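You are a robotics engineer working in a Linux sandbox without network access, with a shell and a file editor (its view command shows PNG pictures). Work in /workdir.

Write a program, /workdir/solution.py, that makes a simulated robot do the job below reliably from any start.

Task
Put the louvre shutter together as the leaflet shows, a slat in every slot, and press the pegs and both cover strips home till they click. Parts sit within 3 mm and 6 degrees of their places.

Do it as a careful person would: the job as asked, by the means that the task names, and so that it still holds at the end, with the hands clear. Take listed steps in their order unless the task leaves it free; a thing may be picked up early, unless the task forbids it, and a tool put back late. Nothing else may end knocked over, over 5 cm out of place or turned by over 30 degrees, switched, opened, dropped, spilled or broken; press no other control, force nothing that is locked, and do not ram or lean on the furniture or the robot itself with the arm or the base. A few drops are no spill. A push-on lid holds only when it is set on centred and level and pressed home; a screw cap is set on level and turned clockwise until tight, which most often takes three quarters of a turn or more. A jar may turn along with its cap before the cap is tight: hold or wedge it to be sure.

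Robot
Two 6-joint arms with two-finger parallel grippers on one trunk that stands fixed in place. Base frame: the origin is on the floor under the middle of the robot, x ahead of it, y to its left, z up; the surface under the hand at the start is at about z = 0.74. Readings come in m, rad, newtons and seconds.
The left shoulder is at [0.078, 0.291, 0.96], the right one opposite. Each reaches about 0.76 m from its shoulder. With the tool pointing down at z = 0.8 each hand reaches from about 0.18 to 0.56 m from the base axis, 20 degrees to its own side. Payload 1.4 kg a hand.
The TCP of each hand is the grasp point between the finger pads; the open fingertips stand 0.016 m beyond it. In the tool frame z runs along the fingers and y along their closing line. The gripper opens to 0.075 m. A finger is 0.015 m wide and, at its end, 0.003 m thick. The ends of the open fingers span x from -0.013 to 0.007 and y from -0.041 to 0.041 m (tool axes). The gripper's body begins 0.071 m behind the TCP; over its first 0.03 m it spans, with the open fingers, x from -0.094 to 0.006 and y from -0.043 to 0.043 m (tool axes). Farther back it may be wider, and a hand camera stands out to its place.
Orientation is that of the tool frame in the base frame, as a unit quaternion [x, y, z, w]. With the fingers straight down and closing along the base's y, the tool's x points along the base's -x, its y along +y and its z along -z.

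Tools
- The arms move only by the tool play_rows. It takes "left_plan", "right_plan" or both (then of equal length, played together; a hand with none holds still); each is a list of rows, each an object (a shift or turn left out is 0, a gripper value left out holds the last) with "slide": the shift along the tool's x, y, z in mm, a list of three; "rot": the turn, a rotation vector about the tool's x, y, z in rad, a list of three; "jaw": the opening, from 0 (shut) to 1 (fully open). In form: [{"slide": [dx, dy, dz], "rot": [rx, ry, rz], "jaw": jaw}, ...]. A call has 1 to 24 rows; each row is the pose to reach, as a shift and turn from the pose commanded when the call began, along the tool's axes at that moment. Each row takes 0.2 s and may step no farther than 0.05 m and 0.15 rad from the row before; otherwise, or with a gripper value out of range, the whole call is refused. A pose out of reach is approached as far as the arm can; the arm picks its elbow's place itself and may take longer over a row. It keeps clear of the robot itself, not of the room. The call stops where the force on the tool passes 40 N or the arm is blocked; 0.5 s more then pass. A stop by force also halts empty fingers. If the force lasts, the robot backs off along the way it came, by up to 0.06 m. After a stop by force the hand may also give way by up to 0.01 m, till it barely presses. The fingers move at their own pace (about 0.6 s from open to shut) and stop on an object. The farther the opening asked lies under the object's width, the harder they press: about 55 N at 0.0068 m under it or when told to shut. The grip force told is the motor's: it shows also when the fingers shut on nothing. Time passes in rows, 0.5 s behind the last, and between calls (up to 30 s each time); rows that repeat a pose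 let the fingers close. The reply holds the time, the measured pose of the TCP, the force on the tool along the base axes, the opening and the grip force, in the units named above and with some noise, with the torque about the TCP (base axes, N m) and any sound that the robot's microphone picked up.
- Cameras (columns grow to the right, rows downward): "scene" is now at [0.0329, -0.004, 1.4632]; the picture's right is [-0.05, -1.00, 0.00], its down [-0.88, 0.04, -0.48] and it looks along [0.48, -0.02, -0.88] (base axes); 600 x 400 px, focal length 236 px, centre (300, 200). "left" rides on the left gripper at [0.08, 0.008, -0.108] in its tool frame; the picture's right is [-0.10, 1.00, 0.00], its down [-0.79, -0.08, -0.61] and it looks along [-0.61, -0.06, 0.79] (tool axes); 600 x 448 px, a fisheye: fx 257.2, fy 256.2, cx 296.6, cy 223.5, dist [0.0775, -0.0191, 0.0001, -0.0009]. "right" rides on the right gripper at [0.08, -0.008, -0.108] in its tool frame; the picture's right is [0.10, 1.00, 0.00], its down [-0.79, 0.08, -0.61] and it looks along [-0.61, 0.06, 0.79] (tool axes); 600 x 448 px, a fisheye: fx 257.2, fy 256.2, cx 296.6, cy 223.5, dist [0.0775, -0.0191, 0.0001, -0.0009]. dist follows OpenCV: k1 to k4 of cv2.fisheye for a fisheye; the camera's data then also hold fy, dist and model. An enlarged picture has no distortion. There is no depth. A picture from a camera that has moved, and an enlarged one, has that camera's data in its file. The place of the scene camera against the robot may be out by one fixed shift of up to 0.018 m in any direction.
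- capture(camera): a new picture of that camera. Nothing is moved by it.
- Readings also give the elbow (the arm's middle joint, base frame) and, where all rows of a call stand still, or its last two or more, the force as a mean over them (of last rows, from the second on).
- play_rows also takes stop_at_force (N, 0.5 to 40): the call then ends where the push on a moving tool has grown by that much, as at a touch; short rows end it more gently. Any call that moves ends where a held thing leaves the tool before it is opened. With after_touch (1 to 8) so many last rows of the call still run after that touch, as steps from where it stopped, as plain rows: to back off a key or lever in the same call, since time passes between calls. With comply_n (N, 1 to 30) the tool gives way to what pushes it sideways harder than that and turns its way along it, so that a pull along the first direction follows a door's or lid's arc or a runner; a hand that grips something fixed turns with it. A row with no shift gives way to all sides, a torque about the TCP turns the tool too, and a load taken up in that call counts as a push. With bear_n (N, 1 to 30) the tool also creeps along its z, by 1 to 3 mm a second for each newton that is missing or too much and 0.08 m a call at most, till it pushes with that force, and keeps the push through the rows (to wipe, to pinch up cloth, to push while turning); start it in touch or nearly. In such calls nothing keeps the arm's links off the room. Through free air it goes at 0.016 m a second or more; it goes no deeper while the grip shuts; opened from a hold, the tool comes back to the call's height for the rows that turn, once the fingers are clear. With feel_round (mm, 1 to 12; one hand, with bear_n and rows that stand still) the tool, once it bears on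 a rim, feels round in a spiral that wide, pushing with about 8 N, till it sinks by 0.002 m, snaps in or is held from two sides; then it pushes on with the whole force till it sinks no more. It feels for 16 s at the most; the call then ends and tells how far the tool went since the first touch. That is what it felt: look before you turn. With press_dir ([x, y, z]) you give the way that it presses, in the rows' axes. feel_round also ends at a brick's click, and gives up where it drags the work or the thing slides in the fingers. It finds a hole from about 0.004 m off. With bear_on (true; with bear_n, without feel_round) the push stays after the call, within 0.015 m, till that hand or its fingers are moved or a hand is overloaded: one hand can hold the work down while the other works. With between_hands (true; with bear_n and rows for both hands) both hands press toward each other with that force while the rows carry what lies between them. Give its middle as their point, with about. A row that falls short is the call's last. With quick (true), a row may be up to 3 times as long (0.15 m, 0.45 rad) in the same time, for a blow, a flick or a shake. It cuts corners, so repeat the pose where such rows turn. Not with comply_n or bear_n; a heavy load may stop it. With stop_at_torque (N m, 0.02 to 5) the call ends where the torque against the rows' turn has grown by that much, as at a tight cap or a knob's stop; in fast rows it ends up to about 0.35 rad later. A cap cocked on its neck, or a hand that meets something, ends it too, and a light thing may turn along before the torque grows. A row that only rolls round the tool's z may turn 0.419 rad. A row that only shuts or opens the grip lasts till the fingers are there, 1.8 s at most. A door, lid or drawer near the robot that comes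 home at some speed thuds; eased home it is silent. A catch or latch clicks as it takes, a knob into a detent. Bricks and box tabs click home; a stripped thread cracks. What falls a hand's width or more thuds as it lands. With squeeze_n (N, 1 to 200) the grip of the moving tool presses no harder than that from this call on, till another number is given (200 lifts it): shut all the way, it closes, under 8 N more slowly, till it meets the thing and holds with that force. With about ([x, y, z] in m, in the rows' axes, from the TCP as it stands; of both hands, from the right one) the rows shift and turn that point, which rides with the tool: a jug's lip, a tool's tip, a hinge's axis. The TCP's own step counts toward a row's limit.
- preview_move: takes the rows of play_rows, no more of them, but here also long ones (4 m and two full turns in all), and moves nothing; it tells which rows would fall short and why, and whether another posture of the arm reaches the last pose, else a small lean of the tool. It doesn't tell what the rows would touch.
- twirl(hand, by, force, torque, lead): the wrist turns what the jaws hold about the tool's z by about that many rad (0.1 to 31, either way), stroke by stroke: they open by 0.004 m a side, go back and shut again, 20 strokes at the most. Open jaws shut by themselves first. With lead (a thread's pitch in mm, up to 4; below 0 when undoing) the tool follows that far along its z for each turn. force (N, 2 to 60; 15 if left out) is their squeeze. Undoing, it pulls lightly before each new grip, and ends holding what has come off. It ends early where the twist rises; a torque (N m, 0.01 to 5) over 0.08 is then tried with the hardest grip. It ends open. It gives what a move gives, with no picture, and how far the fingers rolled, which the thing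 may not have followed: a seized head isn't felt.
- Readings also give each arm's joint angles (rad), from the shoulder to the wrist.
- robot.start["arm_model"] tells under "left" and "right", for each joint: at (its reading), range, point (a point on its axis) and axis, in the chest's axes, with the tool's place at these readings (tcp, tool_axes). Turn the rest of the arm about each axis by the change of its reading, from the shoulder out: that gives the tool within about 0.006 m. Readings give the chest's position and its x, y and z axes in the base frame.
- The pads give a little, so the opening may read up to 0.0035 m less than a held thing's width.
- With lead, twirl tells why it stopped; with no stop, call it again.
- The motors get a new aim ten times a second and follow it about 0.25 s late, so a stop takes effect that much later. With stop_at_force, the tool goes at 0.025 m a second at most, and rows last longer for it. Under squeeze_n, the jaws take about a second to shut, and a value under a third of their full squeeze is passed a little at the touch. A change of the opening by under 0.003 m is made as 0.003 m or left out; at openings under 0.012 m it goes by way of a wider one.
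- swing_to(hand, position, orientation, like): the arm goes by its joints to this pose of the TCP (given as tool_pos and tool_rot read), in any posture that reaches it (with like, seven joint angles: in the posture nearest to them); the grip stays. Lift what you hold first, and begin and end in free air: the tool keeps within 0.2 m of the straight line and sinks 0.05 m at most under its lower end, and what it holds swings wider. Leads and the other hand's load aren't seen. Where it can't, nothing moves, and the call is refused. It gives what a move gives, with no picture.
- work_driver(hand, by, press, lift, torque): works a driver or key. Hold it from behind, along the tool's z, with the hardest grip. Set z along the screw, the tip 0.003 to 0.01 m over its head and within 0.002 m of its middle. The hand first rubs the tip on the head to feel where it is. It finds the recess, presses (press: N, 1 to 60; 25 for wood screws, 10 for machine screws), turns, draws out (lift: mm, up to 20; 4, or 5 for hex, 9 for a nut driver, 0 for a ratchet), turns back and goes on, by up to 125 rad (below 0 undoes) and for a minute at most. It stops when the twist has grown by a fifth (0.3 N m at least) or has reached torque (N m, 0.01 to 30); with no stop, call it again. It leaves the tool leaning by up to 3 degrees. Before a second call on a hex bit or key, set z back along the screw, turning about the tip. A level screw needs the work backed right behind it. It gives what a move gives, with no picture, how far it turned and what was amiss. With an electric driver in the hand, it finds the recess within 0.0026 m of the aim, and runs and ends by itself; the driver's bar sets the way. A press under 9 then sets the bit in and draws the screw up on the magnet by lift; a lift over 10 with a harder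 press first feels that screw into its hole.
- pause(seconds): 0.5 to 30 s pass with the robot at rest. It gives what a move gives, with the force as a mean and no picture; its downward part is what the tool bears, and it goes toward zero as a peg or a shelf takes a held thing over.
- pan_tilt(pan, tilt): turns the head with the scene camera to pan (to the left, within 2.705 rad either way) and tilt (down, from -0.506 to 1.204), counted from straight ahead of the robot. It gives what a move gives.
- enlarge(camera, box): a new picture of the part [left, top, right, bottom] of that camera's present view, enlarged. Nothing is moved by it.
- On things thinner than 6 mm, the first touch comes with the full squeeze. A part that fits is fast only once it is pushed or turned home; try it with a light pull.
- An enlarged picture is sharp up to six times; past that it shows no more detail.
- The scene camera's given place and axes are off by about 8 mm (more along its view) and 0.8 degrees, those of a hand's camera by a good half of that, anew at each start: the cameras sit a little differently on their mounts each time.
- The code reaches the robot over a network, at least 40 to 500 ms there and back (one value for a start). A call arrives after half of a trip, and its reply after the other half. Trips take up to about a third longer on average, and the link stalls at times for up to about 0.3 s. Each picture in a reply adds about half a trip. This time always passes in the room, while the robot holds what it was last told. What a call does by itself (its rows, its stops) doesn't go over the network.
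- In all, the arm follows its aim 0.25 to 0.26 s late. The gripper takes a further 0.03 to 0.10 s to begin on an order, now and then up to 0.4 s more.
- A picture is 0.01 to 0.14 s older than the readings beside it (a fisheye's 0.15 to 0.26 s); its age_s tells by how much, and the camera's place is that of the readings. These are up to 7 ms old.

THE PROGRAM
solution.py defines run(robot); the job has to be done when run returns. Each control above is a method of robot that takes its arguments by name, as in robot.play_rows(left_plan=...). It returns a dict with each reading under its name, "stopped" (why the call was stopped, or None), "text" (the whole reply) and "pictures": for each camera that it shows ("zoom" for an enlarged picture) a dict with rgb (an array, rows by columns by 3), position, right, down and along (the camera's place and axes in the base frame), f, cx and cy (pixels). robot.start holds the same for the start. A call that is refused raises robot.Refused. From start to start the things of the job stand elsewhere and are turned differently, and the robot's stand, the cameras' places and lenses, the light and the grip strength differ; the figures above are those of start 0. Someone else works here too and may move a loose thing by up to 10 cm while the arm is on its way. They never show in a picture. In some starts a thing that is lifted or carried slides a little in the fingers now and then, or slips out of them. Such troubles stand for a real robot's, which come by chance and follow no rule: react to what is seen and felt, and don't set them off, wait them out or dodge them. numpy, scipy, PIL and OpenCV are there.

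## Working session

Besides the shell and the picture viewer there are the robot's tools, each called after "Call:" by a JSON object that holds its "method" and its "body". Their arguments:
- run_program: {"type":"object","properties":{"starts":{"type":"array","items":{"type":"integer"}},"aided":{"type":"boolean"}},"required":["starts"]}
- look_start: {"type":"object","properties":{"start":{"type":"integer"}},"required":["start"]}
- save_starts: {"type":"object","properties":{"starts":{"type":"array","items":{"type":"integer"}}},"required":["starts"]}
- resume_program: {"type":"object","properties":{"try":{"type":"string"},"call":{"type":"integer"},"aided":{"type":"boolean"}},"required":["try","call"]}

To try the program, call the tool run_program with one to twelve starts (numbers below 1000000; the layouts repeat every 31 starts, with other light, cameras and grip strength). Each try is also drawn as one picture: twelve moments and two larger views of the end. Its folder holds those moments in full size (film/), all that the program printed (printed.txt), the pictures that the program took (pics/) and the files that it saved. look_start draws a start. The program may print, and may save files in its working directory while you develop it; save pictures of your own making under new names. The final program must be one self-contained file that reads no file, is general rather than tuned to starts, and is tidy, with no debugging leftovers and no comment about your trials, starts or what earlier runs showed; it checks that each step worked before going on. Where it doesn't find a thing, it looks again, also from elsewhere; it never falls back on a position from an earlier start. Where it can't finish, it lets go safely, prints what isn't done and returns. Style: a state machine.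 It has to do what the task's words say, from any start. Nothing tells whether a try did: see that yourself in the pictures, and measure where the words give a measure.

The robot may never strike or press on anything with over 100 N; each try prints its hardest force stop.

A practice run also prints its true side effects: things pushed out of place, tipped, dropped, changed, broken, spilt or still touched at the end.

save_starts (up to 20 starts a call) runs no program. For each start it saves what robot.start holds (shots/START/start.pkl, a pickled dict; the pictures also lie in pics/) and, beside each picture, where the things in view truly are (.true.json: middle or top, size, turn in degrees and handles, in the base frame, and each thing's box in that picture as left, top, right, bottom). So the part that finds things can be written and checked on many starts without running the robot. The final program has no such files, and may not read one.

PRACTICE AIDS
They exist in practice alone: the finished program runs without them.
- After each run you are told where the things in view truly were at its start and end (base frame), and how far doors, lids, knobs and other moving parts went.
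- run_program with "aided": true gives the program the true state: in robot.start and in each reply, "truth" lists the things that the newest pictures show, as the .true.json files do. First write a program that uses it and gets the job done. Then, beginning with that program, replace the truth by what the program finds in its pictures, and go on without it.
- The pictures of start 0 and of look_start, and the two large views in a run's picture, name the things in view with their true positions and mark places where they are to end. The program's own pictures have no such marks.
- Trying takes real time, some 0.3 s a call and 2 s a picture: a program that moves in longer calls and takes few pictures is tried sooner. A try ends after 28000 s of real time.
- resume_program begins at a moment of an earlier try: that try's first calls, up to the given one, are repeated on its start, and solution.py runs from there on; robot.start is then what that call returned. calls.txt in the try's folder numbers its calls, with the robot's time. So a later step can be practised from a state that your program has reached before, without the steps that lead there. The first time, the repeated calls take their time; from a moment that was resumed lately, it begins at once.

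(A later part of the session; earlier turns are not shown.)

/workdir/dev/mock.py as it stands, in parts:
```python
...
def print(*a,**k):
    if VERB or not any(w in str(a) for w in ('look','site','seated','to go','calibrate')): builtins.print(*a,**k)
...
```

Call:
{"method": "run_program", "body": {"starts": [6,8,19,0,3,7], "aided": true}}

```text
start 6: the program ran to its end; ended at 1153 s after 738 calls; force stops 0; side effects: none; picture: runs/029_start6/film.png
truly, at the start (base frame, m): slotted stile middle [0.527, -0.131, 0.756], turned -86.0 degrees; slotted stile middle [0.467, -0.409, 0.756], turned -11.0 degrees; tenoned rail middle [0.426, -0.183, 0.756], turned -19.0 degrees; tenoned rail middle [0.435, -0.322, 0.756], turned -89.0 degrees; louvre slat middle [0.255, 0.192, 0.768], turned 2.0 degrees; louvre slat middle [0.288, 0.194, 0.768], turned 2.0 degrees; louvre slat middle [0.321, 0.195, 0.768], turned 2.0 degrees; louvre slat middle [0.354, 0.196, 0.768], turned 2.0 degrees; louvre slat middle [0.387, 0.198, 0.768], turned 2.0 degrees; louvre slat middle [0.42, 0.199, 0.768], turned 2.0 degrees; louvre slat middle [0.453, 0.201, 0.768], turned 2.0 degrees; louvre slat middle [0.486, 0.202, 0.768], turned 2.0 degrees; louvre slat middle [0.519, 0.203, 0.768], turned 2.0 degrees; walnut peg middle [0.248, -0.192, 0.765], turned 96.0 degrees; walnut peg middle [0.251, -0.224, 0.765], turned 96.0 degrees; walnut peg middle [0.255, -0.256, 0.765], turned 96.0 degrees
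truly, at the end (base frame, m): slotted stile middle [0.325, -0.101, 0.756], turned 100.0 degrees; slotted stile middle [0.48, -0.072, 0.756], turned 100.0 degrees; tenoned rail middle [0.379, 0.049, 0.756], turned 101.0 degrees; tenoned rail middle [0.426, -0.221, 0.756], turned -79.0 degrees; louvre slat middle [0.41, -0.136, 0.757], turned 101.0 degrees; louvre slat middle [0.418, -0.179, 0.771], turned 106.0 degrees; louvre slat middle [0.421, -0.158, 0.761], turned 10.0 degrees; louvre slat middle [0.405, -0.107, 0.772], turned 108.0 degrees; louvre slat middle [0.402, -0.087, 0.757], turned 101.0 degrees; louvre slat middle [0.397, -0.062, 0.757], turned 101.0 degrees; louvre slat middle [0.394, -0.038, 0.757], turned 101.0 degrees; louvre slat middle [0.39, -0.008, 0.769], turned 96.0 degrees; louvre slat middle [0.385, 0.012, 0.757], turned -79.0 degrees; walnut peg middle [0.306, 0.035, 0.764], turned 3.0 degrees; walnut peg middle [0.353, -0.235, 0.764], turned 141.0 degrees; walnut peg middle [0.499, -0.208, 0.764], turned -1.0 degrees

start 8: the program ran to its end; ended at 1238 s after 787 calls; force stops 0; side effects: none; picture: runs/029_start8/film.png
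truly, at the start (base frame, m): slotted stile middle [0.567, -0.046, 0.756], turned -98.0 degrees; slotted stile middle [0.47, -0.457, 0.756], turned -2.0 degrees; tenoned rail middle [0.405, -0.145, 0.756], turned -147.0 degrees; tenoned rail middle [0.564, -0.324, 0.756], turned 64.0 degrees; louvre slat middle [0.303, 0.205, 0.768], turned 0.0 degrees; louvre slat middle [0.336, 0.205, 0.768], turned 0.0 degrees; louvre slat middle [0.369, 0.205, 0.768], turned 0.0 degrees; louvre slat middle [0.402, 0.206, 0.768], turned 0.0 degrees; louvre slat middle [0.435, 0.206, 0.768], turned 0.0 degrees; louvre slat middle [0.468, 0.206, 0.768], turned 0.0 degrees; louvre slat middle [0.501, 0.206, 0.768], turned 0.0 degrees; louvre slat middle [0.534, 0.206, 0.768], turned 0.0 degrees; louvre slat middle [0.567, 0.207, 0.768], turned 0.0 degrees; walnut peg middle [0.268, -0.279, 0.765], turned 111.0 degrees; walnut peg middle [0.279, -0.309, 0.765], turned 111.0 degrees; walnut peg middle [0.291, -0.339, 0.765], turned 111.0 degrees
truly, at the end (base frame, m): slotted stile middle [0.283, -0.061, 0.756], turned 90.0 degrees; slotted stile middle [0.44, -0.061, 0.756], turned 90.0 degrees; tenoned rail middle [0.362, 0.076, 0.756], turned -90.0 degrees; tenoned rail middle [0.361, -0.198, 0.756], turned 90.0 degrees; louvre slat middle [0.36, -0.161, 0.757], turned 90.0 degrees; louvre slat middle [0.361, -0.136, 0.757], turned 90.0 degrees; louvre slat middle [0.361, -0.086, 0.757], turned 90.0 degrees; louvre slat middle [0.36, -0.061, 0.757], turned 90.0 degrees; louvre slat middle [0.361, -0.036, 0.757], turned 90.0 degrees; louvre slat middle [0.568, 0.207, 0.768], turned 0.0 degrees; walnut peg middle [0.435, -0.198, 0.764], turned -149.0 degrees; walnut peg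 middle [0.287, -0.198, 0.764], turned 89.0 degrees; walnut peg middle [0.436, 0.076, 0.764], turned -112.0 degrees; walnut peg middle [0.287, 0.076, 0.764], turned 168.0 degrees; oak cover strip middle [0.479, 0.385, 0.756], turned 5.0 degrees; oak cover strip middle [0.484, 0.327, 0.756], turned 5.0 degrees

start 19: the program ran to its end; ended at 320 s after 169 calls; force stops 0; side effects: lv rail is still touched; picture: runs/029_start19/film.png
truly, at the start (base frame, m): slotted stile middle [0.344, -0.036, 0.756], turned -61.0 degrees; slotted stile middle [0.502, -0.377, 0.756], turned 12.0 degrees; tenoned rail middle [0.538, 0.024, 0.756], turned 38.0 degrees; tenoned rail middle [0.452, -0.257, 0.756], turned -64.0 degrees; louvre slat middle [0.317, 0.2, 0.768], turned 4.0 degrees; louvre slat middle [0.35, 0.202, 0.768], turned 4.0 degrees; louvre slat middle [0.383, 0.205, 0.768], turned 4.0 degrees; louvre slat middle [0.416, 0.207, 0.768], turned 4.0 degrees; louvre slat middle [0.448, 0.21, 0.768], turned 4.0 degrees; louvre slat middle [0.481, 0.212, 0.768], turned 4.0 degrees; louvre slat middle [0.514, 0.215, 0.768], turned 4.0 degrees; louvre slat middle [0.547, 0.217, 0.768], turned 4.0 degrees; louvre slat middle [0.58, 0.22, 0.768], turned 4.0 degrees; walnut peg middle [0.267, -0.264, 0.765], turned 108.0 degrees; walnut peg middle [0.277, -0.294, 0.765], turned 108.0 degrees; walnut peg middle [0.287, -0.325, 0.765], turned 108.0 degrees
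truly, at the end (base frame, m): slotted stile middle [0.265, -0.059, 0.756], turned 90.0 degrees; slotted stile middle [0.502, -0.377, 0.756], turned 12.0 degrees; tenoned rail middle [0.343, 0.08, 0.756], turned 92.0 degrees; tenoned rail middle [0.454, -0.256, 0.756], turned -64.0 degrees; louvre slat middle [0.317, 0.2, 0.768], turned 4.0 degrees; louvre slat middle [0.35, 0.202, 0.768], turned 4.0 degrees; louvre slat middle [0.383, 0.205, 0.768], turned 4.0 degrees; louvre slat middle [0.416, 0.207, 0.768], turned 4.0 degrees; louvre slat middle [0.448, 0.21, 0.768], turned 4.0 degrees; louvre slat middle [0.481, 0.212, 0.768], turned 4.0 degrees; louvre slat middle [0.514, 0.215, 0.768], turned 4.0 degrees; louvre slat middle [0.547, 0.217, 0.768], turned 4.0 degrees; louvre slat middle [0.58, 0.22, 0.768], turned 4.0 degrees; walnut peg middle [0.267, -0.264, 0.765], turned 108.0 degrees; walnut peg middle [0.277, -0.294, 0.765], turned 108.0 degrees; walnut peg middle [0.287, -0.325, 0.765], turned 108.0 degrees

start 0: the program ran to its end; ended at 1178 s after 787 calls; force stops 0; side effects: none; picture: runs/029_start0/film.png
truly, at the start (base frame, m): slotted stile middle [0.308, -0.033, 0.756], turned -86.0 degrees; slotted stile middle [0.387, -0.454, 0.756], turned 1.0 degrees; tenoned rail middle [0.458, -0.167, 0.756], turned -4.0 degrees; tenoned rail middle [0.508, -0.011, 0.756], turned 78.0 degrees; louvre slat middle [0.274, 0.231, 0.768], turned -5.0 degrees; louvre slat middle [0.307, 0.228, 0.768], turned -5.0 degrees; louvre slat middle [0.34, 0.225, 0.768], turned -5.0 degrees; louvre slat middle [0.373, 0.223, 0.768], turned -5.0 degrees; louvre slat middle [0.406, 0.22, 0.768], turned -5.0 degrees; louvre slat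 middle [0.439, 0.217, 0.768], turned -5.0 degrees; louvre slat middle [0.472, 0.214, 0.768], turned -5.0 degrees; louvre slat middle [0.505, 0.211, 0.768], turned -5.0 degrees; louvre slat middle [0.537, 0.209, 0.768], turned -5.0 degrees; walnut peg middle [0.33, -0.258, 0.765], turned 100.0 degrees; walnut peg middle [0.335, -0.29, 0.765], turned 100.0 degrees; walnut peg middle [0.341, -0.321, 0.765], turned 100.0 degrees
truly, at the end (base frame, m): slotted stile middle [0.27, -0.032, 0.756], turned 82.0 degrees; slotted stile middle [0.425, -0.058, 0.756], turned 82.0 degrees; tenoned rail middle [0.328, -0.18, 0.756], turned -100.0 degrees; tenoned rail middle [0.367, 0.091, 0.756], turned 80.0 degrees; louvre slat middle [0.343, -0.07, 0.757], turned 80.0 degrees; louvre slat middle [0.335, -0.132, 0.769], turned 79.0 degrees; louvre slat middle [0.337, -0.119, 0.757], turned 80.0 degrees; louvre slat middle [0.34, -0.095, 0.757], turned 80.0 degrees; louvre slat middle [0.354, 0.004, 0.757], turned 80.0 degrees; louvre slat middle [0.358, 0.029, 0.757], turned 80.0 degrees; louvre slat middle [0.367, 0.073, 0.775], turned 96.0 degrees; louvre slat middle [0.507, 0.211, 0.768], turned -5.0 degrees; louvre slat middle [0.54, 0.209, 0.768], turned -5.0 degrees; walnut peg middle [0.293, 0.103, 0.764], turned -21.0 degrees; walnut peg middle [0.255, -0.168, 0.764], turned -119.0 degrees; walnut peg middle [0.44, 0.078, 0.764], turned -156.0 degrees

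start 3: the program ran to its end; ended at 1291 s after 862 calls; force stops 0; side effects: none; picture: runs/029_start3/film.png
truly, at the start (base frame, m): slotted stile middle [0.481, 0.12, 0.756], turned 167.0 degrees; slotted stile middle [0.526, -0.371, 0.756], turned 3.0 degrees; tenoned rail middle [0.516, -0.039, 0.756], turned 162.0 degrees; tenoned rail middle [0.629, -0.093, 0.756], turned 12.0 degrees; louvre slat middle [0.376, 0.267, 0.768], turned 2.0 degrees; louvre slat middle [0.409, 0.268, 0.768], turned 2.0 degrees; louvre slat middle [0.442, 0.269, 0.768], turned 2.0 degrees; louvre slat middle [0.475, 0.27, 0.768], turned 2.0 degrees; louvre slat middle [0.508, 0.271, 0.768], turned 2.0 degrees; louvre slat middle [0.541, 0.272, 0.768], turned 2.0 degrees; louvre slat middle [0.574, 0.273, 0.768], turned 2.0 degrees; louvre slat middle [0.606, 0.274, 0.768], turned 2.0 degrees; louvre slat middle [0.639, 0.275, 0.768], turned 2.0 degrees; walnut peg middle [0.446, -0.188, 0.765], turned 121.0 degrees; walnut peg middle [0.463, -0.215, 0.765], turned 121.0 degrees; walnut peg middle [0.479, -0.243, 0.765], turned 121.0 degrees
truly, at the end (base frame, m): slotted stile middle [0.312, 0.011, 0.756], turned 90.0 degrees; slotted stile middle [0.47, 0.007, 0.756], turned 90.0 degrees; tenoned rail middle [0.391, 0.146, 0.756], turned -92.0 degrees; tenoned rail middle [0.391, -0.128, 0.756], turned 88.0 degrees; louvre slat middle [0.39, -0.083, 0.766], turned 89.0 degrees; louvre slat middle [0.391, -0.06, 0.77], turned 93.0 degrees; louvre slat middle [0.39, -0.041, 0.757], turned 88.0 degrees; louvre slat middle [0.39, -0.008, 0.766], turned -91.0 degrees; louvre slat middle [0.39, 0.009, 0.757], turned -92.0 degrees; louvre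 slat middle [0.39, 0.034, 0.757], turned -92.0 degrees; louvre slat middle [0.39, 0.066, 0.765], turned -91.0 degrees; louvre slat middle [0.39, 0.084, 0.757], turned -92.0 degrees; louvre slat middle [0.641, 0.276, 0.774], turned 2.0 degrees; walnut peg middle [0.465, 0.144, 0.764], turned 151.0 degrees; walnut peg middle [0.316, -0.126, 0.765], turned -31.0 degrees; walnut peg middle [0.465, -0.13, 0.764], turned -50.0 degrees

start 7: the program ran to its end; ended at 1328 s after 992 calls; force stops 0; side effects: none; picture: runs/029_start7/film.png
truly, at the start (base frame, m): slotted stile middle [0.315, -0.089, 0.756], turned 91.0 degrees; slotted stile middle [0.566, -0.471, 0.756], turned 4.0 degrees; tenoned rail middle [0.459, -0.273, 0.756], turned -177.0 degrees; tenoned rail middle [0.577, -0.13, 0.756], turned 18.0 degrees; louvre slat middle [0.34, 0.153, 0.768], turned 4.0 degrees; louvre slat middle [0.373, 0.156, 0.768], turned 4.0 degrees; louvre slat middle [0.406, 0.158, 0.768], turned 4.0 degrees; louvre slat middle [0.439, 0.16, 0.768], turned 4.0 degrees; louvre slat middle [0.472, 0.163, 0.768], turned 4.0 degrees; louvre slat middle [0.505, 0.165, 0.768], turned 4.0 degrees; louvre slat middle [0.538, 0.168, 0.768], turned 4.0 degrees; louvre slat middle [0.571, 0.17, 0.768], turned 4.0 degrees; louvre slat middle [0.603, 0.173, 0.768], turned 4.0 degrees; walnut peg middle [0.349, -0.317, 0.765], turned 79.0 degrees; walnut peg middle [0.343, -0.348, 0.765], turned 79.0 degrees; walnut peg middle [0.337, -0.38, 0.765], turned 79.0 degrees
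truly, at the end (base frame, m): slotted stile middle [0.314, -0.11, 0.756], turned 90.0 degrees; slotted stile middle [0.473, -0.114, 0.756], turned 90.0 degrees; tenoned rail middle [0.391, -0.249, 0.756], turned -91.0 degrees; tenoned rail middle [0.394, 0.025, 0.756], turned 89.0 degrees; louvre slat middle [0.393, -0.212, 0.757], turned 89.0 degrees; louvre slat middle [0.392, -0.187, 0.757], turned 89.0 degrees; louvre slat middle [0.393, -0.162, 0.757], turned 89.0 degrees; louvre slat middle [0.392, -0.137, 0.757], turned 89.0 degrees; louvre slat middle [0.396, -0.104, 0.768], turned 87.0 degrees; louvre slat middle [0.392, -0.087, 0.757], turned 88.0 degrees; louvre slat middle [0.392, -0.062, 0.757], turned -92.0 degrees; louvre slat middle [0.603, 0.173, 0.768], turned 4.0 degrees; walnut peg middle [0.35, -0.315, 0.765], turned 78.0 degrees; walnut peg middle [0.469, 0.023, 0.764], turned 48.0 degrees; walnut peg middle [0.338, -0.378, 0.765], turned 79.0 degrees; walnut peg middle [0.317, -0.247, 0.764], turned 109.0 degrees
```

```bash
cd /workdir; sed -n 20,38p /tmp/top.log | cut -c1-100; for s in 6 8 19 0 3 7; do echo "#### $s"; grep -E "^===|Setback|SKIP|STOP|SHORT|SOUND|seated|to go|END|wall calls|Error|^brace" runs/029_start$s/out.txt | cut -c1-130 | sed 's/ wall=[0-9]*//; s/True //' | awk '/^===/{printf "\n%s",$0; next}{printf " | %s",$0}' | sed 's/  */ /g' | cut -c1-330; done
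```

```text
  PID USER      PR  NI    VIRT    RES    SHR S  %CPU  %MEM     TIME+ COMMAND
 5272 agent     20   0  552248 173284  52444 R  66.7   4.2   0:11.42 python3.13
 5284 agent     20   0  528292 149596  52540 R  25.4   3.7   0:13.64 python3.13
 5292 agent     20   0  550748 171584  52244 R  25.4   4.2   0:11.37 python3.13
 5321 agent     20   0  367220  86696  45028 R  22.2   2.1   0:00.85 python3.13
 5323 agent     20   0    8484   5588   3332 R   3.2   0.1   0:00.02 top
    1 root      10 -10   70844  18332   9132 S   0.0   0.4   0:44.73 process_a+
    2 root      20   0       0      0      0 S   0.0   0.0   0:00.07 kthreadd
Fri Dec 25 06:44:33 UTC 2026
  PID USER      PR  NI    VIRT    RES    SHR S  %CPU  %MEM     TIME+ COMMAND
 5313 agent     20   0  549020 170220  52596 R  34.8   4.2   0:12.90 python3.13
 5321 agent     20   0  552156 173052  52332 R  34.8   4.2   0:10.82 python3.13
 5272 agent     20   0  664428 280984  53476 R  30.5   6.9   0:33.03 python3.13
 5284 agent     20   0  695020 313008  53572 R  30.5   7.7   0:32.73 python3.13
 5296 agent     20   0  574320 196208  53612 R  30.5   4.8   0:39.34 python3.13
 5292 agent     20   0  706576 328580  53276 R  26.1   8.1   0:32.02 python3.13
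    1 root      10 -10   69364  16924   9132 S   0.0   0.4   0:44.88 process_a+
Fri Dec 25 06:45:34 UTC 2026
  PID USER      PR  NI    VIRT    RES    SHR S  %CPU  %MEM     TIME+ COMMAND
#### 6

=== 18 t=76.6 seat 0 right stile 1.5 roll 0.0 held [0. 0. 8.] pitch -0.0
=== 37 t=110.4 seat 1 left rail 2.8 roll 0.2 held [-20. 0. 11.8] pitch -0.48 | brace 0.8 [-25.2 4.5 32. ] | seated rail [-0.7 -0.2 -0.2 0.7 2.7 -1.5]
=== 79 t=177.2 seat 2 right rail 1.3 roll 0.0 held [-20. 0. 8.] pitch -0.0 | brace 1.0 [25.2 4.5 32. ] | seated rail [-1.5 -0.4 -0.3 -1.1 1.1 -4.2]
=== 117 t=231.8 seat 3 right stile 2.4 roll 0.0 held [-30. 0. 8.] pitch -0.25 | brace 1.6 [87. 5. 33.] | seated stile [ 0. -0.6 -0.3 -5.2 -0.8 -6.9]
=== 160 t=297.9 seat 4 right peg 0.8 roll 0 held [ 0.5 0. 28.5] pitch -0.0 | seated peg [ 0.2 0. 2.8 0.4 0.2 -0.2] | to go 1.3
=== 216 t=384.4 seat 5 right peg 1.6 roll 0 held [-3. 0. 29.8] pitch -0.34 | seated peg [ 0.2 0. 1.9 -0.3 -0. -0.3] | to go 2.2
=== 266 t=469.1 seat 6 right peg 0.8 roll 0 held [ 0.5 0. 28.5] pitch -0.0 | seated peg [ 0.1 0.1 2.4 -0.6 0. 0.1] | to go 1.1
=== 330 t=554.2 seat 7 right peg 0.9 roll 0 held [ 0.5 0. 28.5] pitch -0.0 | seated peg [ 0.2 -0.3 1.8 0.6 0.2 -0.2] | to go 0.8
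=== 371 t=616.4 seat 8 left slat 1.2 roll 0.0 held [ 0.5 0. 21. ] pitch -0.0 | seated slat [ 0.1 -1.9 33.2 2.7 -1.5 36. ] | to go 33.4
=== 410 t=676.7 seat 9 left slat 1.1 roll 0.0 held [ 0.5 0. 21. ] pitch -0.0 | seated slat [ 0. 0.4 24.8 0. -1.1 1.3] | to go 24.9
=== 478 t=764.5 seat 10 left slat 1.1 roll 0.0 held [ 0.5 0. 21. ] pitch -0.0 | seated slat [ 0.1 0. 2.9 2.9 -1.2 -8.7] | to go 4.5
=== 513 t=817.4 seat 11 left slat 1.1 roll 0.0 held [ 0.5 0. 21. ] pitch -0.0 | seated slat [ 0.1 0.3 26.5 -0. -0.6 0.7] | to go 26.6
=== 549 t=870.6 seat 12 left slat 1.1 roll 0.0 held [ 0.5 0. 21. ] pitch -0.0 | seated slat [ 0.2 -0. 1.4 -5.5 -0.7 -5.5]
=== 573 t=907.5 seat 13 left slat 1.1 roll 0.0 held [ 0.5 0. 21. ] pitch -0.0 | seated slat [ 0.3 -0.2 0.2 -9.9 -0.2 -5.3]
=== 599 t=947.1 seat 14 left slat 1.1 roll 0.0 held [ 0.5 0. 21. ] pitch -0.0 | seated slat [ 0.3 -0.2 0.1 -9.6 -0.2 -4.6]
=== 622 t=984.0 seat 15 left slat 1.2 roll 0.0 held [ 0.5 0. 21. ] pitch -0.0 | seated slat [ 0.3 -1.1 30.6 -5.9 -0.3 -38.8] | to go 30.9
=== 659 t=1037.4 seat 16 left slat 1.2 roll 0.0 held [ 0.5 0. 21. ] pitch -0.0 | seated slat [ 0.4 0.4 20.2 -0. -0.1 0.1] | to go 20.5
=== 705 t=1102.4 seat 17 left strip 1.9 roll 0 held [-3. 0. 14.8] pitch -0.34 | [716] SOUND None ['heard: thud'] | [716] STOP stopped in row 14 (left hand): the held thing left the tool; the commanded pose is now the measured one | Setback: the left hand was stopped on its way
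=== 720 t=1124.0 seat 17 left strip 2.0 roll 0 held [-3. 0. 14.8] pitch -0.34 | Setback: the strip is not where it was | SKIPPED strip
=== 726 t=1133.4 seat 18 left strip 2.3 roll 0 held [-4.6 0. 15.1] pitch -0.48 | Setback: the strip is not where it was
=== 732 t=1142.7 seat 18 left strip 2.3 roll 0 held [-4.6 0. 15.1] pitch -0.48 | Setback: the strip is not where it was | SKIPPED strip | END [1, 1, 1, 1, 1, 1, 1, 1, 1, 1, 1, 1, 1, 1, 1, 1, 1, 1, 1] | wall calls/pics [1863. 408.] cpu 123
#### 8

=== 18 t=80.2 seat 0 right stile 3.0 roll 0.0 held [90. 0. 8.] pitch 0.25
=== 35 t=114.0 seat 1 left rail 1.6 roll 0.0 held [-20. 0. 8.] pitch -0.48 | brace 0.8 [-25.2 4.5 32. ] | seated rail [-0.6 -0.2 -0.2 1.9 1.5 0.2]
=== 80 t=185.5 seat 2 right rail 1.5 roll 0.0 held [-20. 0. 8.] pitch -0.25 | brace 0.9 [25.2 4.5 32. ] | seated rail [ 0.3 -0. -0.4 -1.2 2. 2. ]
=== 119 t=248.0 seat 3 right stile 2.1 roll 0.0 held [-30. 0. 8.] pitch -0.25 | brace 1.5 [ 4.2 6.8 33.6] | seated stile [-1.6 -0.9 0. -3.7 0.9 3.1]
=== 179 t=340.8 seat 4 right peg 0.9 roll 0 held [ 0.5 0. 28.5] pitch -0.0 | seated peg [ 0.1 -0. 2.1 -0.1 0.1 0. ] | to go 1.4
=== 262 t=467.6 seat 5 right peg 1.5 roll 0 held [-3. 0. 29.8] pitch -0.34 | seated peg [ 0.1 0.3 2.4 -0.7 -0.1 -0. ] | to go 2.6
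=== 308 t=551.3 seat 6 right peg 0.7 roll 0 held [ 0.5 0. 28.5] pitch -0.0 | seated peg [ 0.1 0.4 2.5 -0.4 0.1 0.1] | to go 1.8
=== 360 t=628.2 seat 7 right peg 0.8 roll 0 held [ 0.5 0. 28.5] pitch -0.0 | seated peg [ 0.1 -0. 2.8 -0.9 0.1 -0.2] | to go 1.9
=== 413 t=704.2 seat 8 left slat 1.1 roll 0.0 held [ 0.5 0. 21. ] pitch -0.0 | seated slat [ 0.5 -0.7 1.5 0.2 9.1 -15.6] | to go 0.5
=== 471 t=789.1 seat 9 left slat 1.1 roll 0.0 held [ 0.5 0. 21. ] pitch -0.0 | seated slat [ 0.4 -0.8 2.4 -0. 9.9 -15.8] | to go 0.9
=== 521 t=861.5 seat 10 left slat 1.1 roll 0.0 held [ 0.5 0. 21. ] pitch -0.0 | Setback: the slat does not enter its seat | seated slat [ 0.5 0. 0.9 -0.2 3. -0.5]
=== 608 t=974.9 seat 10 left slat 1.1 roll 0.0 held [ 0.5 0. 21. ] pitch -0.0 | Setback: the slat does not enter its seat | seated slat [ 0.4 0.3 0.4 -1.4 2.4 2.5] | SKIPPED slat
=== 687 t=1080.7 seat 11 left slat 1.0 roll 0.0 held [ 0.5 0. 21. ] pitch -0.0 | seated slat [ 0.3 -0.2 -0.1 -0.3 8.8 -3.8]
=== 712 t=1122.0 seat 12 left slat 1.1 roll 0.0 held [ 0.5 0. 21. ] pitch -0.0 | seated slat [ 0.3 -0.3 3. -0.1 8.7 -5.6] | to go 0.1
=== 750 t=1181.3 seat 13 left slat 1.1 roll 0.0 held [ 0.5 0. 21. ] pitch -0.0 | seated slat [ 0.3 -0.4 5.7 -0.3 8.5 -5.2] | to go 0.1 | END [1, 1, 1, 1, 1, 1, 1, 1, 1, 1, 1, 1, 1, 1, 0, 0, 0, 0, 0] | wall calls/pics [2081. 458.] cpu 118
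#### 19

=== 18 t=75.8 seat 0 right stile 1.4 roll 0.0 held [0. 0. 8.] pitch -0.0
=== 34 t=103.5 seat 1 left rail 3.3 roll 0.0 held [20. 0. 8.] pitch -0.48 | brace 0.8 [-0.2 4.5 32. ] | seated rail [-0.2 -0. -0.3 3.9 1. -1.1] | [71] SHORT ['arm can: row 2 (row 2: the arm would meet the other arm; short by 0.017 m and 0.052 rad)'] | [72] SHORT ['arm can: row 1 (row 1: the arm would meet the other arm; short by
=== 77 t=167.2 seat 2 right rail 1.3 roll 0.0 held [-20. 0. 8.] pitch -0.0 | Setback: the fingers do not get round the rail
=== 91 t=191.5 seat 2 right rail 1.3 roll 0.0 held [-20. 0. 8.] pitch -0.0 | Setback: the fingers do not get round the rail
=== 105 t=215.5 seat 2 right rail 1.3 roll 0.0 held [-20. 0. 8.] pitch -0.0 | Setback: the fingers do not get round the rail
=== 119 t=238.2 seat 2 right rail 1.3 roll 0.0 held [-20. 0. 8.] pitch -0.0 | Setback: the fingers do not get round the rail
=== 133 t=260.5 seat 2 right rail 1.3 roll 0.0 held [-20. 0. 8.] pitch -0.0 | Setback: the fingers do not get round the rail
=== 147 t=282.7 seat 2 right rail 1.3 roll 0.0 held [-20. 0. 8.] pitch -0.0 | Setback: the fingers do not get round the rail
=== 161 t=304.9 seat 2 right rail 1.3 roll 0.0 held [-20. 0. 8.] pitch -0.0 | Setback: the fingers do not get round the rail | END [1, 1, 0, 0, 0, 0, 0, 0, 0, 0, 0, 0, 0, 0, 0, 0, 0, 0, 0] | wall calls/pics [548. 191.] cpu 87
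#### 0

=== 18 t=77.8 seat 0 right stile 3.2 roll 0.0 held [120. 0. 8.] pitch -0.0 | Setback: the stile is not where it was
=== 25 t=85.8 seat 0 right stile 2.3 roll 0.0 held [30. 0. 8.] pitch 0.25
=== 44 t=128.5 seat 1 left rail 1.7 roll 0.0 held [-20. 0. 8.] pitch -0.25 | brace 0.9 [-25.2 4.5 32. ] | seated rail [-0.6 -0.5 -0.3 3.8 1.4 -4.4]
=== 85 t=190.6 seat 2 right rail 1.3 roll 0.0 held [-20. 0. 8.] pitch -0.0 | brace 0.9 [26.8 3.2 32.6] | seated rail [-0.5 -0.3 -0.4 -2.6 0.2 -0.5]
=== 123 t=246.2 seat 3 right stile 1.9 roll 0.0 held [-30. 0. 8.] pitch -0.0 | brace 1.5 [ 4.2 6.8 33.6] | seated stile [-1.3 -0.4 -0.2 -3.9 1.9 -0. ]
=== 162 t=305.9 seat 4 right peg 1.0 roll 0 held [ 0.5 0. 28.5] pitch -0.0 | seated peg [ 0.2 -0.1 2.6 0. 0.2 -0.3] | to go 1.3
=== 246 t=423.0 seat 5 right peg 1.5 roll 0 held [-3. 0. 29.8] pitch -0.34 | seated peg [ 0.2 -0.1 1.6 0.2 -0. -0.1] | to go 2.0
=== 293 t=501.3 seat 6 right peg 0.8 roll 0 held [ 0.5 0. 28.5] pitch -0.0 | seated peg [ 0.3 0.2 1.9 -0.5 0.2 -0.3] | to go 2.1
=== 333 t=557.9 seat 7 right peg 0.8 roll 0 held [ 0.5 0. 28.5] pitch -0.0 | [342] STOP stopped in row 5 (right hand): the held thing left the tool; the commanded pose is now the measured one | Setback: the right hand was stopped on its way
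=== 346 t=575.4 seat 7 right peg 0.8 roll 0 held [ 0.5 0. 28.5] pitch -0.0 | seated peg [ 0.1 -0. 2. -0.1 0.1 -0. ] | to go 0.7
=== 398 t=645.6 seat 8 left slat 1.1 roll 0.0 held [ 0.5 0. 21. ] pitch -0.0 | seated slat [ 0.2 -0. 24.9 -0.1 5.7 6.1] | to go 25.8
=== 435 t=700.8 seat 9 left slat 1.1 roll 0.0 held [ 0.5 0. 21. ] pitch -0.0 | seated slat [ 0.1 -0.5 -0.1 -8.5 5.2 -10.8]
=== 460 t=737.9 seat 10 left slat 1.1 roll 0.0 held [ 0.5 0. 21. ] pitch -0.0 | seated slat [ 0.1 -0.4 2.8 -8. 5.9 -9.7] | to go -0.1
=== 495 t=789.6 seat 11 left slat 1.1 roll 0.0 held [ 0.5 0. 21. ] pitch -0.0 | seated slat [ 0.1 -0.4 1.6 -7.9 5.8 -9.8] | to go -0.1
=== 532 t=841.5 seat 12 left slat 1.1 roll 0.0 held [ 0.5 0. 21. ] pitch -0.0 | [540] STOP stopped in row 5 (left hand): the held thing left the tool; the commanded pose is now the measured one | Setback: the left hand was stopped on its way
=== 544 t=857.4 seat 12 left slat 1.1 roll 0.0 held [ 0.5 0. 21. ] pitch -0.0 | Setback: the slat is not where it was | SKIPPED slat
=== 550 t=867.4 seat 13 left slat 1.1 roll 0.0 held [ 0.5 0. 21. ] pitch -0.0 | Setback: the slat is not where it was
=== 556 t=877.1 seat 13 left slat 1.1 roll 0.0 held [ 0.5 0. 21. ] pitch -0.0 | Setback: the slat is not where it was | SKIPPED slat
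=== 562 t=886.9 seat 14 left slat 1.0 roll 0.0 held [ 0.5 0. 21. ] pitch -0.0 | seated slat [ 0.1 -0.4 -0.3 -1.6 5.7 -9.7]
=== 586 t=923.7 seat 15 left slat 1.1 roll 0.0 held [ 0.5 0. 21. ] pitch -0.0 | seated slat [ 0.2 -0.3 3.3 -0.1 6.4 -11.4] | to go 0.3
=== 663 t=1018.6 seat 16 left slat 1.1 roll 0.0 held [ 0.5 0. 21. ] pitch -0.0 | seated slat [ 0.3 -0.4 26.7 -0.1 6.4 -7.5] | to go 27.8
=== 703 t=1074.6 seat 17 left strip 2.0 roll 0 held [-84.5 0. 13.5] pitch -0.0 | Setback: the strip does not enter its seat | seated strip [ 0.3 0.1 1.4 -0.6 -3.8 1.6] | END [1, 1, 1, 1, 1, 1, 1, 1, 1, 1, 1, 1, 1, 1, 1, 1, 1, 0, 0] | wall calls/pics [2038. 450.] cpu 151
#### 3

=== 18 t=74.6 seat 0 left stile 1.5 roll 0.0 held [30. 0. 8.] pitch -0.0
=== 33 t=99.0 seat 1 left rail 2.6 roll 0.2 held [-40. 0. 11.8] pitch -0.25 | brace 0.9 [-25.2 4.5 32. ] | seated rail [-0.3 0.2 -0.3 1.7 2.6 0.1]
=== 73 t=156.2 seat 2 right rail 3.1 roll 0.38 held [-20. 0. 15.2] pitch -0.0 | brace 0.8 [25.2 4.5 32. ] | seated rail [-0.7 0.3 -0.2 -1. 0.5 1.7]
=== 115 t=216.2 seat 3 right stile 2.4 roll 0.0 held [-30. 0. 8.] pitch -0.25 | brace 1.5 [ 4.2 6.8 33.6] | seated stile [ 0.1 -0.5 0.2 -3.9 1.1 1.3]
=== 196 t=327.4 seat 4 right peg 1.3 roll 0 held [ 0.5 0. 28.5] pitch -0.0 | seated peg [ 0.2 0. 2. 0.3 0.2 -0. ] | to go 1.6
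=== 242 t=404.1 seat 5 right peg 2.2 roll 0 held [-6.4 0. 29.9] pitch -0.58 | [269] STOP stopped in row 9 (right hand): the arm was blocked; the commanded pose is now the measured one | [270] STOP stopped in row 20 (right hand): the arm was blocked; the commanded pose is now the measured one | [271] STOP stopped in row 20 (right
=== 291 t=495.0 seat 6 right peg 0.8 roll 0 held [ 0.5 0. 28.5] pitch -0.0 | seated peg [ 0.1 -0.4 2.1 0.5 0.1 -0.1] | to go 1.9
=== 346 t=572.7 seat 7 right peg 1.0 roll 0 held [ 0.5 0. 28.5] pitch -0.0 | seated peg [ 0.2 0.1 1.6 -0.2 0.2 -0.3] | to go 0.7
=== 420 t=674.5 seat 8 left slat 1.1 roll 0.0 held [ 0.5 0. 21. ] pitch -0.0 | seated slat [-0.1 0. 24.8 -8.1 -3.3 36.3] | to go 29.0
=== 457 t=730.6 seat 9 left slat 1.1 roll 0.0 held [ 0.5 0. 21. ] pitch -0.0 | seated slat [-0. 0.4 29.1 -0. -3. 3.6] | to go 35.2
=== 493 t=782.0 seat 10 left slat 1.1 roll 0.0 held [ 0.5 0. 21. ] pitch -0.0 | seated slat [ 0.1 -0.2 -1.6 -9.4 -3. -4.2]
=== 518 t=817.4 seat 11 left slat 1.1 roll 0.0 held [ 0.5 0. 21. ] pitch -0.0 | seated slat [ 0.1 0.3 23.3 -3.9 -1.4 35. ] | to go 23.2
=== 555 t=871.0 seat 12 left slat 1.2 roll 0.0 held [ 0.5 0. 21. ] pitch -0.0 | seated slat [ 0.2 0. 0.4 -2.2 -2. -6.3]
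=== 581 t=911.1 seat 13 left slat 1.3 roll 0.0 held [ 0.5 0. 21. ] pitch -0.0 | seated slat [ 0.2 -0.3 22. -4.5 -0.8 33.9] | to go 22.0
=== 615 t=961.0 seat 14 left slat 1.7 roll -0.1 held [ 0.5 0. 21. ] pitch -0.0 | seated slat [ 0.2 0.2 19.5 -4. -0.4 36.2] | to go 19.5
=== 657 t=1020.1 seat 15 left slat 2.1 roll -0.2 held [ 0.5 0. 21. ] pitch -0.0 | seated slat [ 0.3 -0.3 -2.7 -7.1 -1.4 -4.6]
=== 684 t=1062.3 seat 16 left slat 2.6 roll -0.3 held [ 0.5 0. 21. ] pitch -0.0 | Setback: the slat is not where it was
=== 690 t=1072.3 seat 16 left slat 2.9 roll -0.3 held [ 0.5 0. 21. ] pitch -0.0 | Setback: the slat is not where it was | SKIPPED slat
=== 696 t=1083.8 seat 17 left strip 2.1 roll 0 held [-84.5 0. 13.5] pitch -0.0 | Setback: the strip does not enter its seat | seated strip [ 0.6 0. 0.7 -0.3 -1.1 1.1]
=== 777 t=1185.4 seat 17 left strip 2.1 roll 0 held [-84.5 0. 13.5] pitch -0.0 | Setback: the strip does not enter its seat | seated strip [ 0.8 0.1 0.3 0. -0.8 -2.4] | SKIPPED strip | END [1, 1, 1, 1, 1, 1, 1, 1, 1, 1, 1, 1, 1, 1, 1, 1, 1, 1, 0] | wall calls/pics [2300. 468.] cpu 123
#### 7

=== 18 t=74.9 seat 0 right stile 1.3 roll 0.0 held [0. 0. 8.] pitch -0.0
=== 36 t=99.9 seat 1 left rail 3.3 roll 0.2 held [-40. 0. 11.8] pitch -0.64 | brace 0.9 [-25.2 4.5 32. ] | seated rail [-0. -0.8 -0.3 6.7 4.1 -8.5]
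=== 79 t=162.3 seat 2 right rail 1.3 roll 0.0 held [-20. 0. 8.] pitch -0.0 | brace 1.0 [25.2 4.5 32. ] | seated rail [-0.1 -0.3 -0.3 -1.1 1.4 -1.5]
=== 118 t=217.1 seat 3 right stile 2.3 roll 0.0 held [-30. 0. 8.] pitch -0.48 | brace 1.3 [ 3.3 8.3 33.6] | seated stile [-1.6 -0.9 -0.1 -3. 0.4 3. ]
=== 161 t=283.5 seat 4 right peg 0.9 roll 0 held [ 0.5 0. 28.5] pitch -0.0 | Setback: the peg does not enter its seat | Setback: the peg does not enter its seat | seated peg [ 0.1 0.3 -0.6 -0.8 0.1 -0.5] | SKIPPED peg
=== 336 t=479.8 seat 5 right peg 1.4 roll 0 held [-3. 0. 29.8] pitch -0.34 | seated peg [ 0.1 0. 1.8 -0.2 -0. -0.2] | [382] STOP stopped in row 6 (left hand): the arm was blocked (hand on something outside); the commanded pose is now the measured o | to go 2.4
=== 385 t=559.7 seat 6 right peg 0.7 roll 0 held [ 0.5 0. 28.5] pitch -0.0 | Setback: the peg does not enter its seat | seated peg [ 0.1 -0.2 -1.2 1.4 0.1 -0.2]
=== 466 t=654.0 seat 6 right peg 0.7 roll 0 held [ 0.5 0. 28.5] pitch -0.0 | seated peg [ 0.1 0.6 2.1 -1.3 0.1 -0.1] | to go 1.3
=== 516 t=716.5 seat 7 right peg 0.9 roll 0 held [ 0.5 0. 28.5] pitch -0.0 | Setback: the peg does not enter its seat | seated peg [ 0.3 0.3 0. -1.5 0.1 -0.7]
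=== 629 t=842.1 seat 7 right peg 0.9 roll 0 held [ 0.5 0. 28.5] pitch -0.0 | Setback: the peg does not enter its seat | seated peg [ 0.4 -0.4 -0.8 1.8 0.3 -0.5] | SKIPPED peg
=== 724 t=956.9 seat 8 left slat 1.3 roll 0.0 held [ 0.5 0. 21. ] pitch -0.0 | seated slat [ 0.4 -0.7 2.4 -0.1 10.5 -15.9] | to go 0.5
=== 764 t=1013.5 seat 9 left slat 1.3 roll 0.0 held [ 0.5 0. 21. ] pitch -0.0 | seated slat [ 0.4 -0.8 2.7 -8.1 10.8 -15.4] | to go 0.8
=== 803 t=1067.5 seat 10 left slat 1.2 roll 0.0 held [ 0.5 0. 21. ] pitch -0.0 | seated slat [ 0.4 -0.8 3.5 -0.1 10.9 -16.7] | to go 1.1
=== 852 t=1132.4 seat 11 left slat 1.2 roll 0.0 held [ 0.5 0. 21. ] pitch -0.0 | seated slat [ 0.4 -1. 1.7 -10.6 10.9 -15.6] | to go 0.6
=== 889 t=1184.6 seat 12 left slat 1.3 roll 0.0 held [ 0.5 0. 21. ] pitch -0.0 | seated slat [ 0.6 0.1 19.1 -1.1 9.9 -12.7] | to go 20.7
=== 929 t=1238.0 seat 13 left slat 1.4 roll 0.0 held [ 0.5 0. 21. ] pitch -0.0 | seated slat [ 0.3 -0.9 -0.4 -8.5 10.3 -12. ]
=== 954 t=1273.8 seat 14 left slat 1.4 roll 0.0 held [ 0.5 0. 21. ] pitch -0.0 | seated slat [ 0.3 -0.8 1.9 -7.9 10. -14.4] | to go -0.1 | END [1, 1, 1, 1, 1, 1, 1, 1, 1, 1, 1, 1, 1, 1, 1, 0, 0, 0, 0] | wall calls/pics [2068. 472.] cpu 134
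```

```bash
cd /workdir; grep -h "heard" -r runs/029_start*/out.txt | head; python3 - <<'E'
import pickle,collections
C=collections.Counter()
for s in (6,8,0,3,7):
    for c in pickle.load(open(f'runs/029_start{s}/calls.pkl','rb')):
        for l in c['r']['text'].splitlines():
            k=l.split(':')[0][:40]
            if not k.startswith(('left_','right_','time','chest','head')): C[l[:100] if 'heard' in l else k]+=1
print(C)
E
sed -n '/^=== 160/,/^=== 266/p' runs/029_start6/out.txt | cut -c1-150
```

```text
[716] SOUND None ['heard: thud']
Counter({"left joints allow a turn about the tool'": 1756, 'right joints allow a turn about the tool': 1456, 'stops so far': 956, 'heard: snap': 18, 'stopped in row 20 (right hand)': 2, 'heard: thud': 1, 'stopped in row 14 (left hand)': 1, 'stopped in row 5 (right hand)': 1, 'stopped in row 5 (left hand)': 1, 'stopped in row 9 (right hand)': 1, 'stopped in row 6 (left hand)': 1})
=== 160 t=297.9 wall=899 seat 4 right peg True 0.8 roll 0 held [ 0.5  0.  28.5] pitch -0.0
163 r look peg holder:0.88/175/3.0 peg:0.93/53/0.5 peg:0.96/53/0.3 peg:0.94/50/0.4
165 r look peg:0.88/53/1.0
167 r at grasp [-0.2 -0.1 -1.   1.1 -3.7 -2.3] F [ 0.  -0.2  0. ] w 19.6
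168 r gripped [ 0.2 -0.1 -0.7 -0.9 -1.  -4.4] F [-0.7 -0.1  0.5] w 6.4
169 r lifted F [-0.6  0.9 -0.5] w 6.4
171 r look peg:0.96/39/2.8 stile:0.91/384/1.5 stile:0.86/130/0.7 rail:0.95/105/0.2 rail:0.71/76/0.0
173 r look peg:0.78/45/1.2 stile:0.91/158/1.0 stile:0.76/21/0.1 rail:0.98/87/0.2 rail:0.00/0/0.0
174 r ready [-0.1  0.3  0.1  2.3  3.9  2.8] F [-0.1  0.2  0.2] w 6.4
175 r drive 0.0 30.5 [-0.2  0.5 -0.  -6.5  3.8  2. ] F [-0.3  0.5  0.7] w 6.4
176 r drive 1.3 30.1 [ 0.1  0.4  0.  -6.4  3.1  0.6] F [-0.1 -0.3  3.8] w 6.4
177 r drive 3.4 29.7 [ 1.   0.2  0.  -5.4  1.4 -3.8] F [ 0.4 -0.1  6. ] w 6.4
178 r drive 5.0 29.4 [-0.1  0.1 -0.  -4.2  3.1 -0.7] F [-0.5 -0.5  7.8] w 6.4
179 r look peg:0.81/34/0.2 stile:0.93/150/1.2 stile:0.79/13/0.3 rail:0.96/85/0.4 rail:0.00/0/0.0
182 r look peg:0.76/36/0.1 stile:0.90/157/1.0 stile:0.73/22/0.4 rail:0.97/88/0.3 rail:0.00/0/0.0
185 r ready [-0.4  0.2 -0.1  1.8  1.6  0.5] F [-0.4 -0.3 -0.5] w 6.4
186 r drive 0.0 31.2 [-0.6  1.1  0.  -7.   1.5  0.8] F [-2.3 -2.   0. ] w 6.4
187 r drive 1.4 25.4 [-1.1 -0.1  0.  -4.1 -3.8  0.8] F [-0.3  0.   0.7] w 6.4
188 r drive 0.0 20.5 [-0.7  0.5  0.  -6.4 -3.5 -0.1] F [ 0.4 -0.2  0.9] w 6.4
189 r drive 1.5 12.3 [-1.2 -0.2  0.  -5.6 -5.5  0.2] F [0.9 1.3 0.6] w 6.4
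190 r drive 1.7 9.0 [-1.2  0.3  0.  -3.6 -5.4  0.2] F [-1.4 -0.8  3.5] w 6.4
191 r drive 3.7 7.6 [-1.9 -0.1  0.  -3.6 -5.4  0.8] F [ 0.7 -0.2  7.1] w 6.4
192 r drive 5.0 7.1 [-1.5 -0.4  0.  -2.1 -6.4  0.2] F [ 0.5 -1.   7.2] w 6.4
193 r pressed 10 5.7 [-1.3 -0.5 -5.7 -1.7 -8.7 -1. ] F [0.1 0.8 9.5] w 6.4
194 r pressed 17 -0.1 [-1.9 -0.9  0.1  4.5 -8.5  0.3] F [ 1.   0.8 14.2] w 6.4
195 r pressed 24 -2.2 [ -0.8  -3.4   2.2  10.7 -10.7  -3.2] F [ 0.7  0.6 20.9] w 6.4
196 r pressed 32 -7.4 [ -1.7  -5.7   7.4  24.2 -10.6  -2.1] F [-0.3 -0.4 27.1] w 6.4
200 r look stile:0.91/323/0.9 stile:0.89/106/0.8 rail:0.95/76/0.1 rail:0.12/9/0.0 peg:0.98/37/2.8
   seated peg [ 0.2  0.   2.8  0.4  0.2 -0.2]
204 l look stile:0.93/312/1.6 stile:0.93/329/0.5 rail:0.98/31/0.0 rail:0.70/85/0.2 peg:0.98/39/0.4
210 l tamped 10 [-0.2  0.5 -0.6 -2.6 -3.4  3.3] F [-0.2  0.4  9.8] w 0.0
211 l tamped 17 [-0.4  0.6 -0.  -2.7 -3.6  0.8] F [ 0.   0.8 17.3] w 0.0
212 l tamped 24 [-0.6  1.   1.  -2.8 -3.1 -0.3] F [-0.5 -0.5 23.6] w 0.0
213 l tamped 32 [  1.1   4.3   6.1 -18.9   1.2   1.4] F [-0.4 -0.1 30.6] w 0.0
216 l look stile:0.93/302/0.5 stile:0.93/316/0.3 rail:0.98/25/0.0 rail:0.64/71/0.1 peg:0.99/19/1.1
   to go 1.3
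=== 216 t=384.4 wall=1146 seat 5 right peg True 1.6 roll 0 held [-3.   0.  29.8] pitch -0.34
219 r look peg holder:0.93/85/2.9 peg:0.91/50/0.3 peg:0.92/53/0.2 peg:0.91/53/0.2
221 r look peg:0.84/50/0.7
224 r at grasp [-0.3 -0.6  0.9 -0.7 -1.9 -1.9] F [ 0.5 -0.3 -0.1] w 20.4
225 r gripped [ 0.  -0.5  1.1  1.2 -1.4 -1.4] F [-0.3 -0.3 -0.8] w 6.4
226 r lifted F [ 0.2  0.  -1.6] w 6.4
228 r look peg:0.65/46/2.5 stile:0.89/210/1.3 stile:0.00/0/0.0 rail:0.95/90/0.3 rail:0.00/0/0.0
230 r look peg:0.83/46/0.2 stile:0.85/91/1.3 stile:0.00/0/0.0 rail:0.90/34/0.3 rail:0.00/0/0.0
233 r ready [-0.5 -0.6 -0.9  0.3 -0.6  0.2] F [1.7 1.  0.4] w 6.4
234 r drive 0.0 32.0 [-1.   0.1  0.4 -0.8 -8.2 -0.7] F [ 2.4  2.1 -0.7] w 6.4
235 r drive 0.9 26.2 [-0.9 -0.7  0.4 -0.  -6.3  0.7] F [0.5 0.8 0.8] w 6.4
236 r drive 1.4 24.0 [-0.7 -0.4  0.3 -0.  -1.9  0.1] F [-1.8  0.1 -0.1] w 6.4
237 r drive 0.0 19.4 [-1.3 -1.4  0.5  0.3 -5.2  1.9] F [-0.3 -0.9  0.5] w 6.4
238 r drive 1.0 13.2 [-0.6 -0.9  0.3  0.  -6.7  2.8] F [ 0.5  1.  -0.5] w 6.4
239 r drive 1.6 8.7 [-0.5 -0.6  0.2 -2.  -6.4  2.8] F [0.9 1.  2.5] w 6.4
240 r drive 2.6 7.6 [-0.2 -0.7  0.1 -2.  -7.8  3. ] F [-0.4 -0.7  5.4] w 6.4
241 r drive 4.4 7.2 [-0.2 -1.1  0.1 -2.1 -7.2  3.8] F [ 0.5 -0.4  5.4] w 6.4
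242 r drive 5.0 7.1 [-0.2 -0.9  0.1 -1.9 -9.   3.3] F [1.1 2.5 8.2] w 6.4
243 r pressed 10 5.0 [-1.1 -0.5 -4.9 -3.4 -1.   2.9] F [-2.8 -2.3  8.8] w 6.4
244 r pressed 17 -2.2 [ 2.7  0.8  1.3 -4.5  3.8  0.4] F [-0.6 -0.3 14.4] w 6.4
245 r pressed 24 -4.1 [ 4.7  0.8  2.5 -4.8 12.  -1.8] F [-0.8  0.  21.8] w 6.4
246 r pressed 32 -9.4 [ 9.3  0.9  6.4 -5.3 25.6 -2.6] F [-1.7 -1.1 26.8] w 6.4
250 r look stile:0.90/197/0.6 stile:0.00/0/0.0 rail:0.93/99/0.6 rail:0.00/0/0.0 peg:0.94/34/1.9
   seated peg [ 0.2  0.   1.9 -0.3 -0.  -0.3]
254 l look stile:0.92/374/2.1 stile:0.88/96/0.9 rail:0.96/98/0.1 rail:0.09/11/0.0 peg:0.98/36/0.8
260 l tamped 10 [-1.  -0.6 -1.3  0.5  0.7 -0.1] F [ 0.7  0.1 10.2] w 0.0
261 l tamped 17 [-1.3 -0.2 -0.1 -1.2 -0.7  0. ] F [ 1.5  0.2 17.2] w 0.0
262 l tamped 24 [-0.8 -2.6  2.3  4.7  0.3  1.8] F [ 0.7  0.  24.8] w 0.0
263 l tamped 32 [-2.  -4.5  7.8 16.3 -2.   3.5] F [ 0.8 -0.2 32.3] w 0.0
266 l look stile:0.89/339/2.5 stile:0.87/86/0.5 rail:0.94/88/0.1 rail:0.00/0/0.0 peg:0.97/32/0.1
   to go 2.2
=== 266 t=469.1 wall=1389 seat 6 right peg True 0.8 roll 0 held [ 0.5  0.  28.5] pitch -0.0
```

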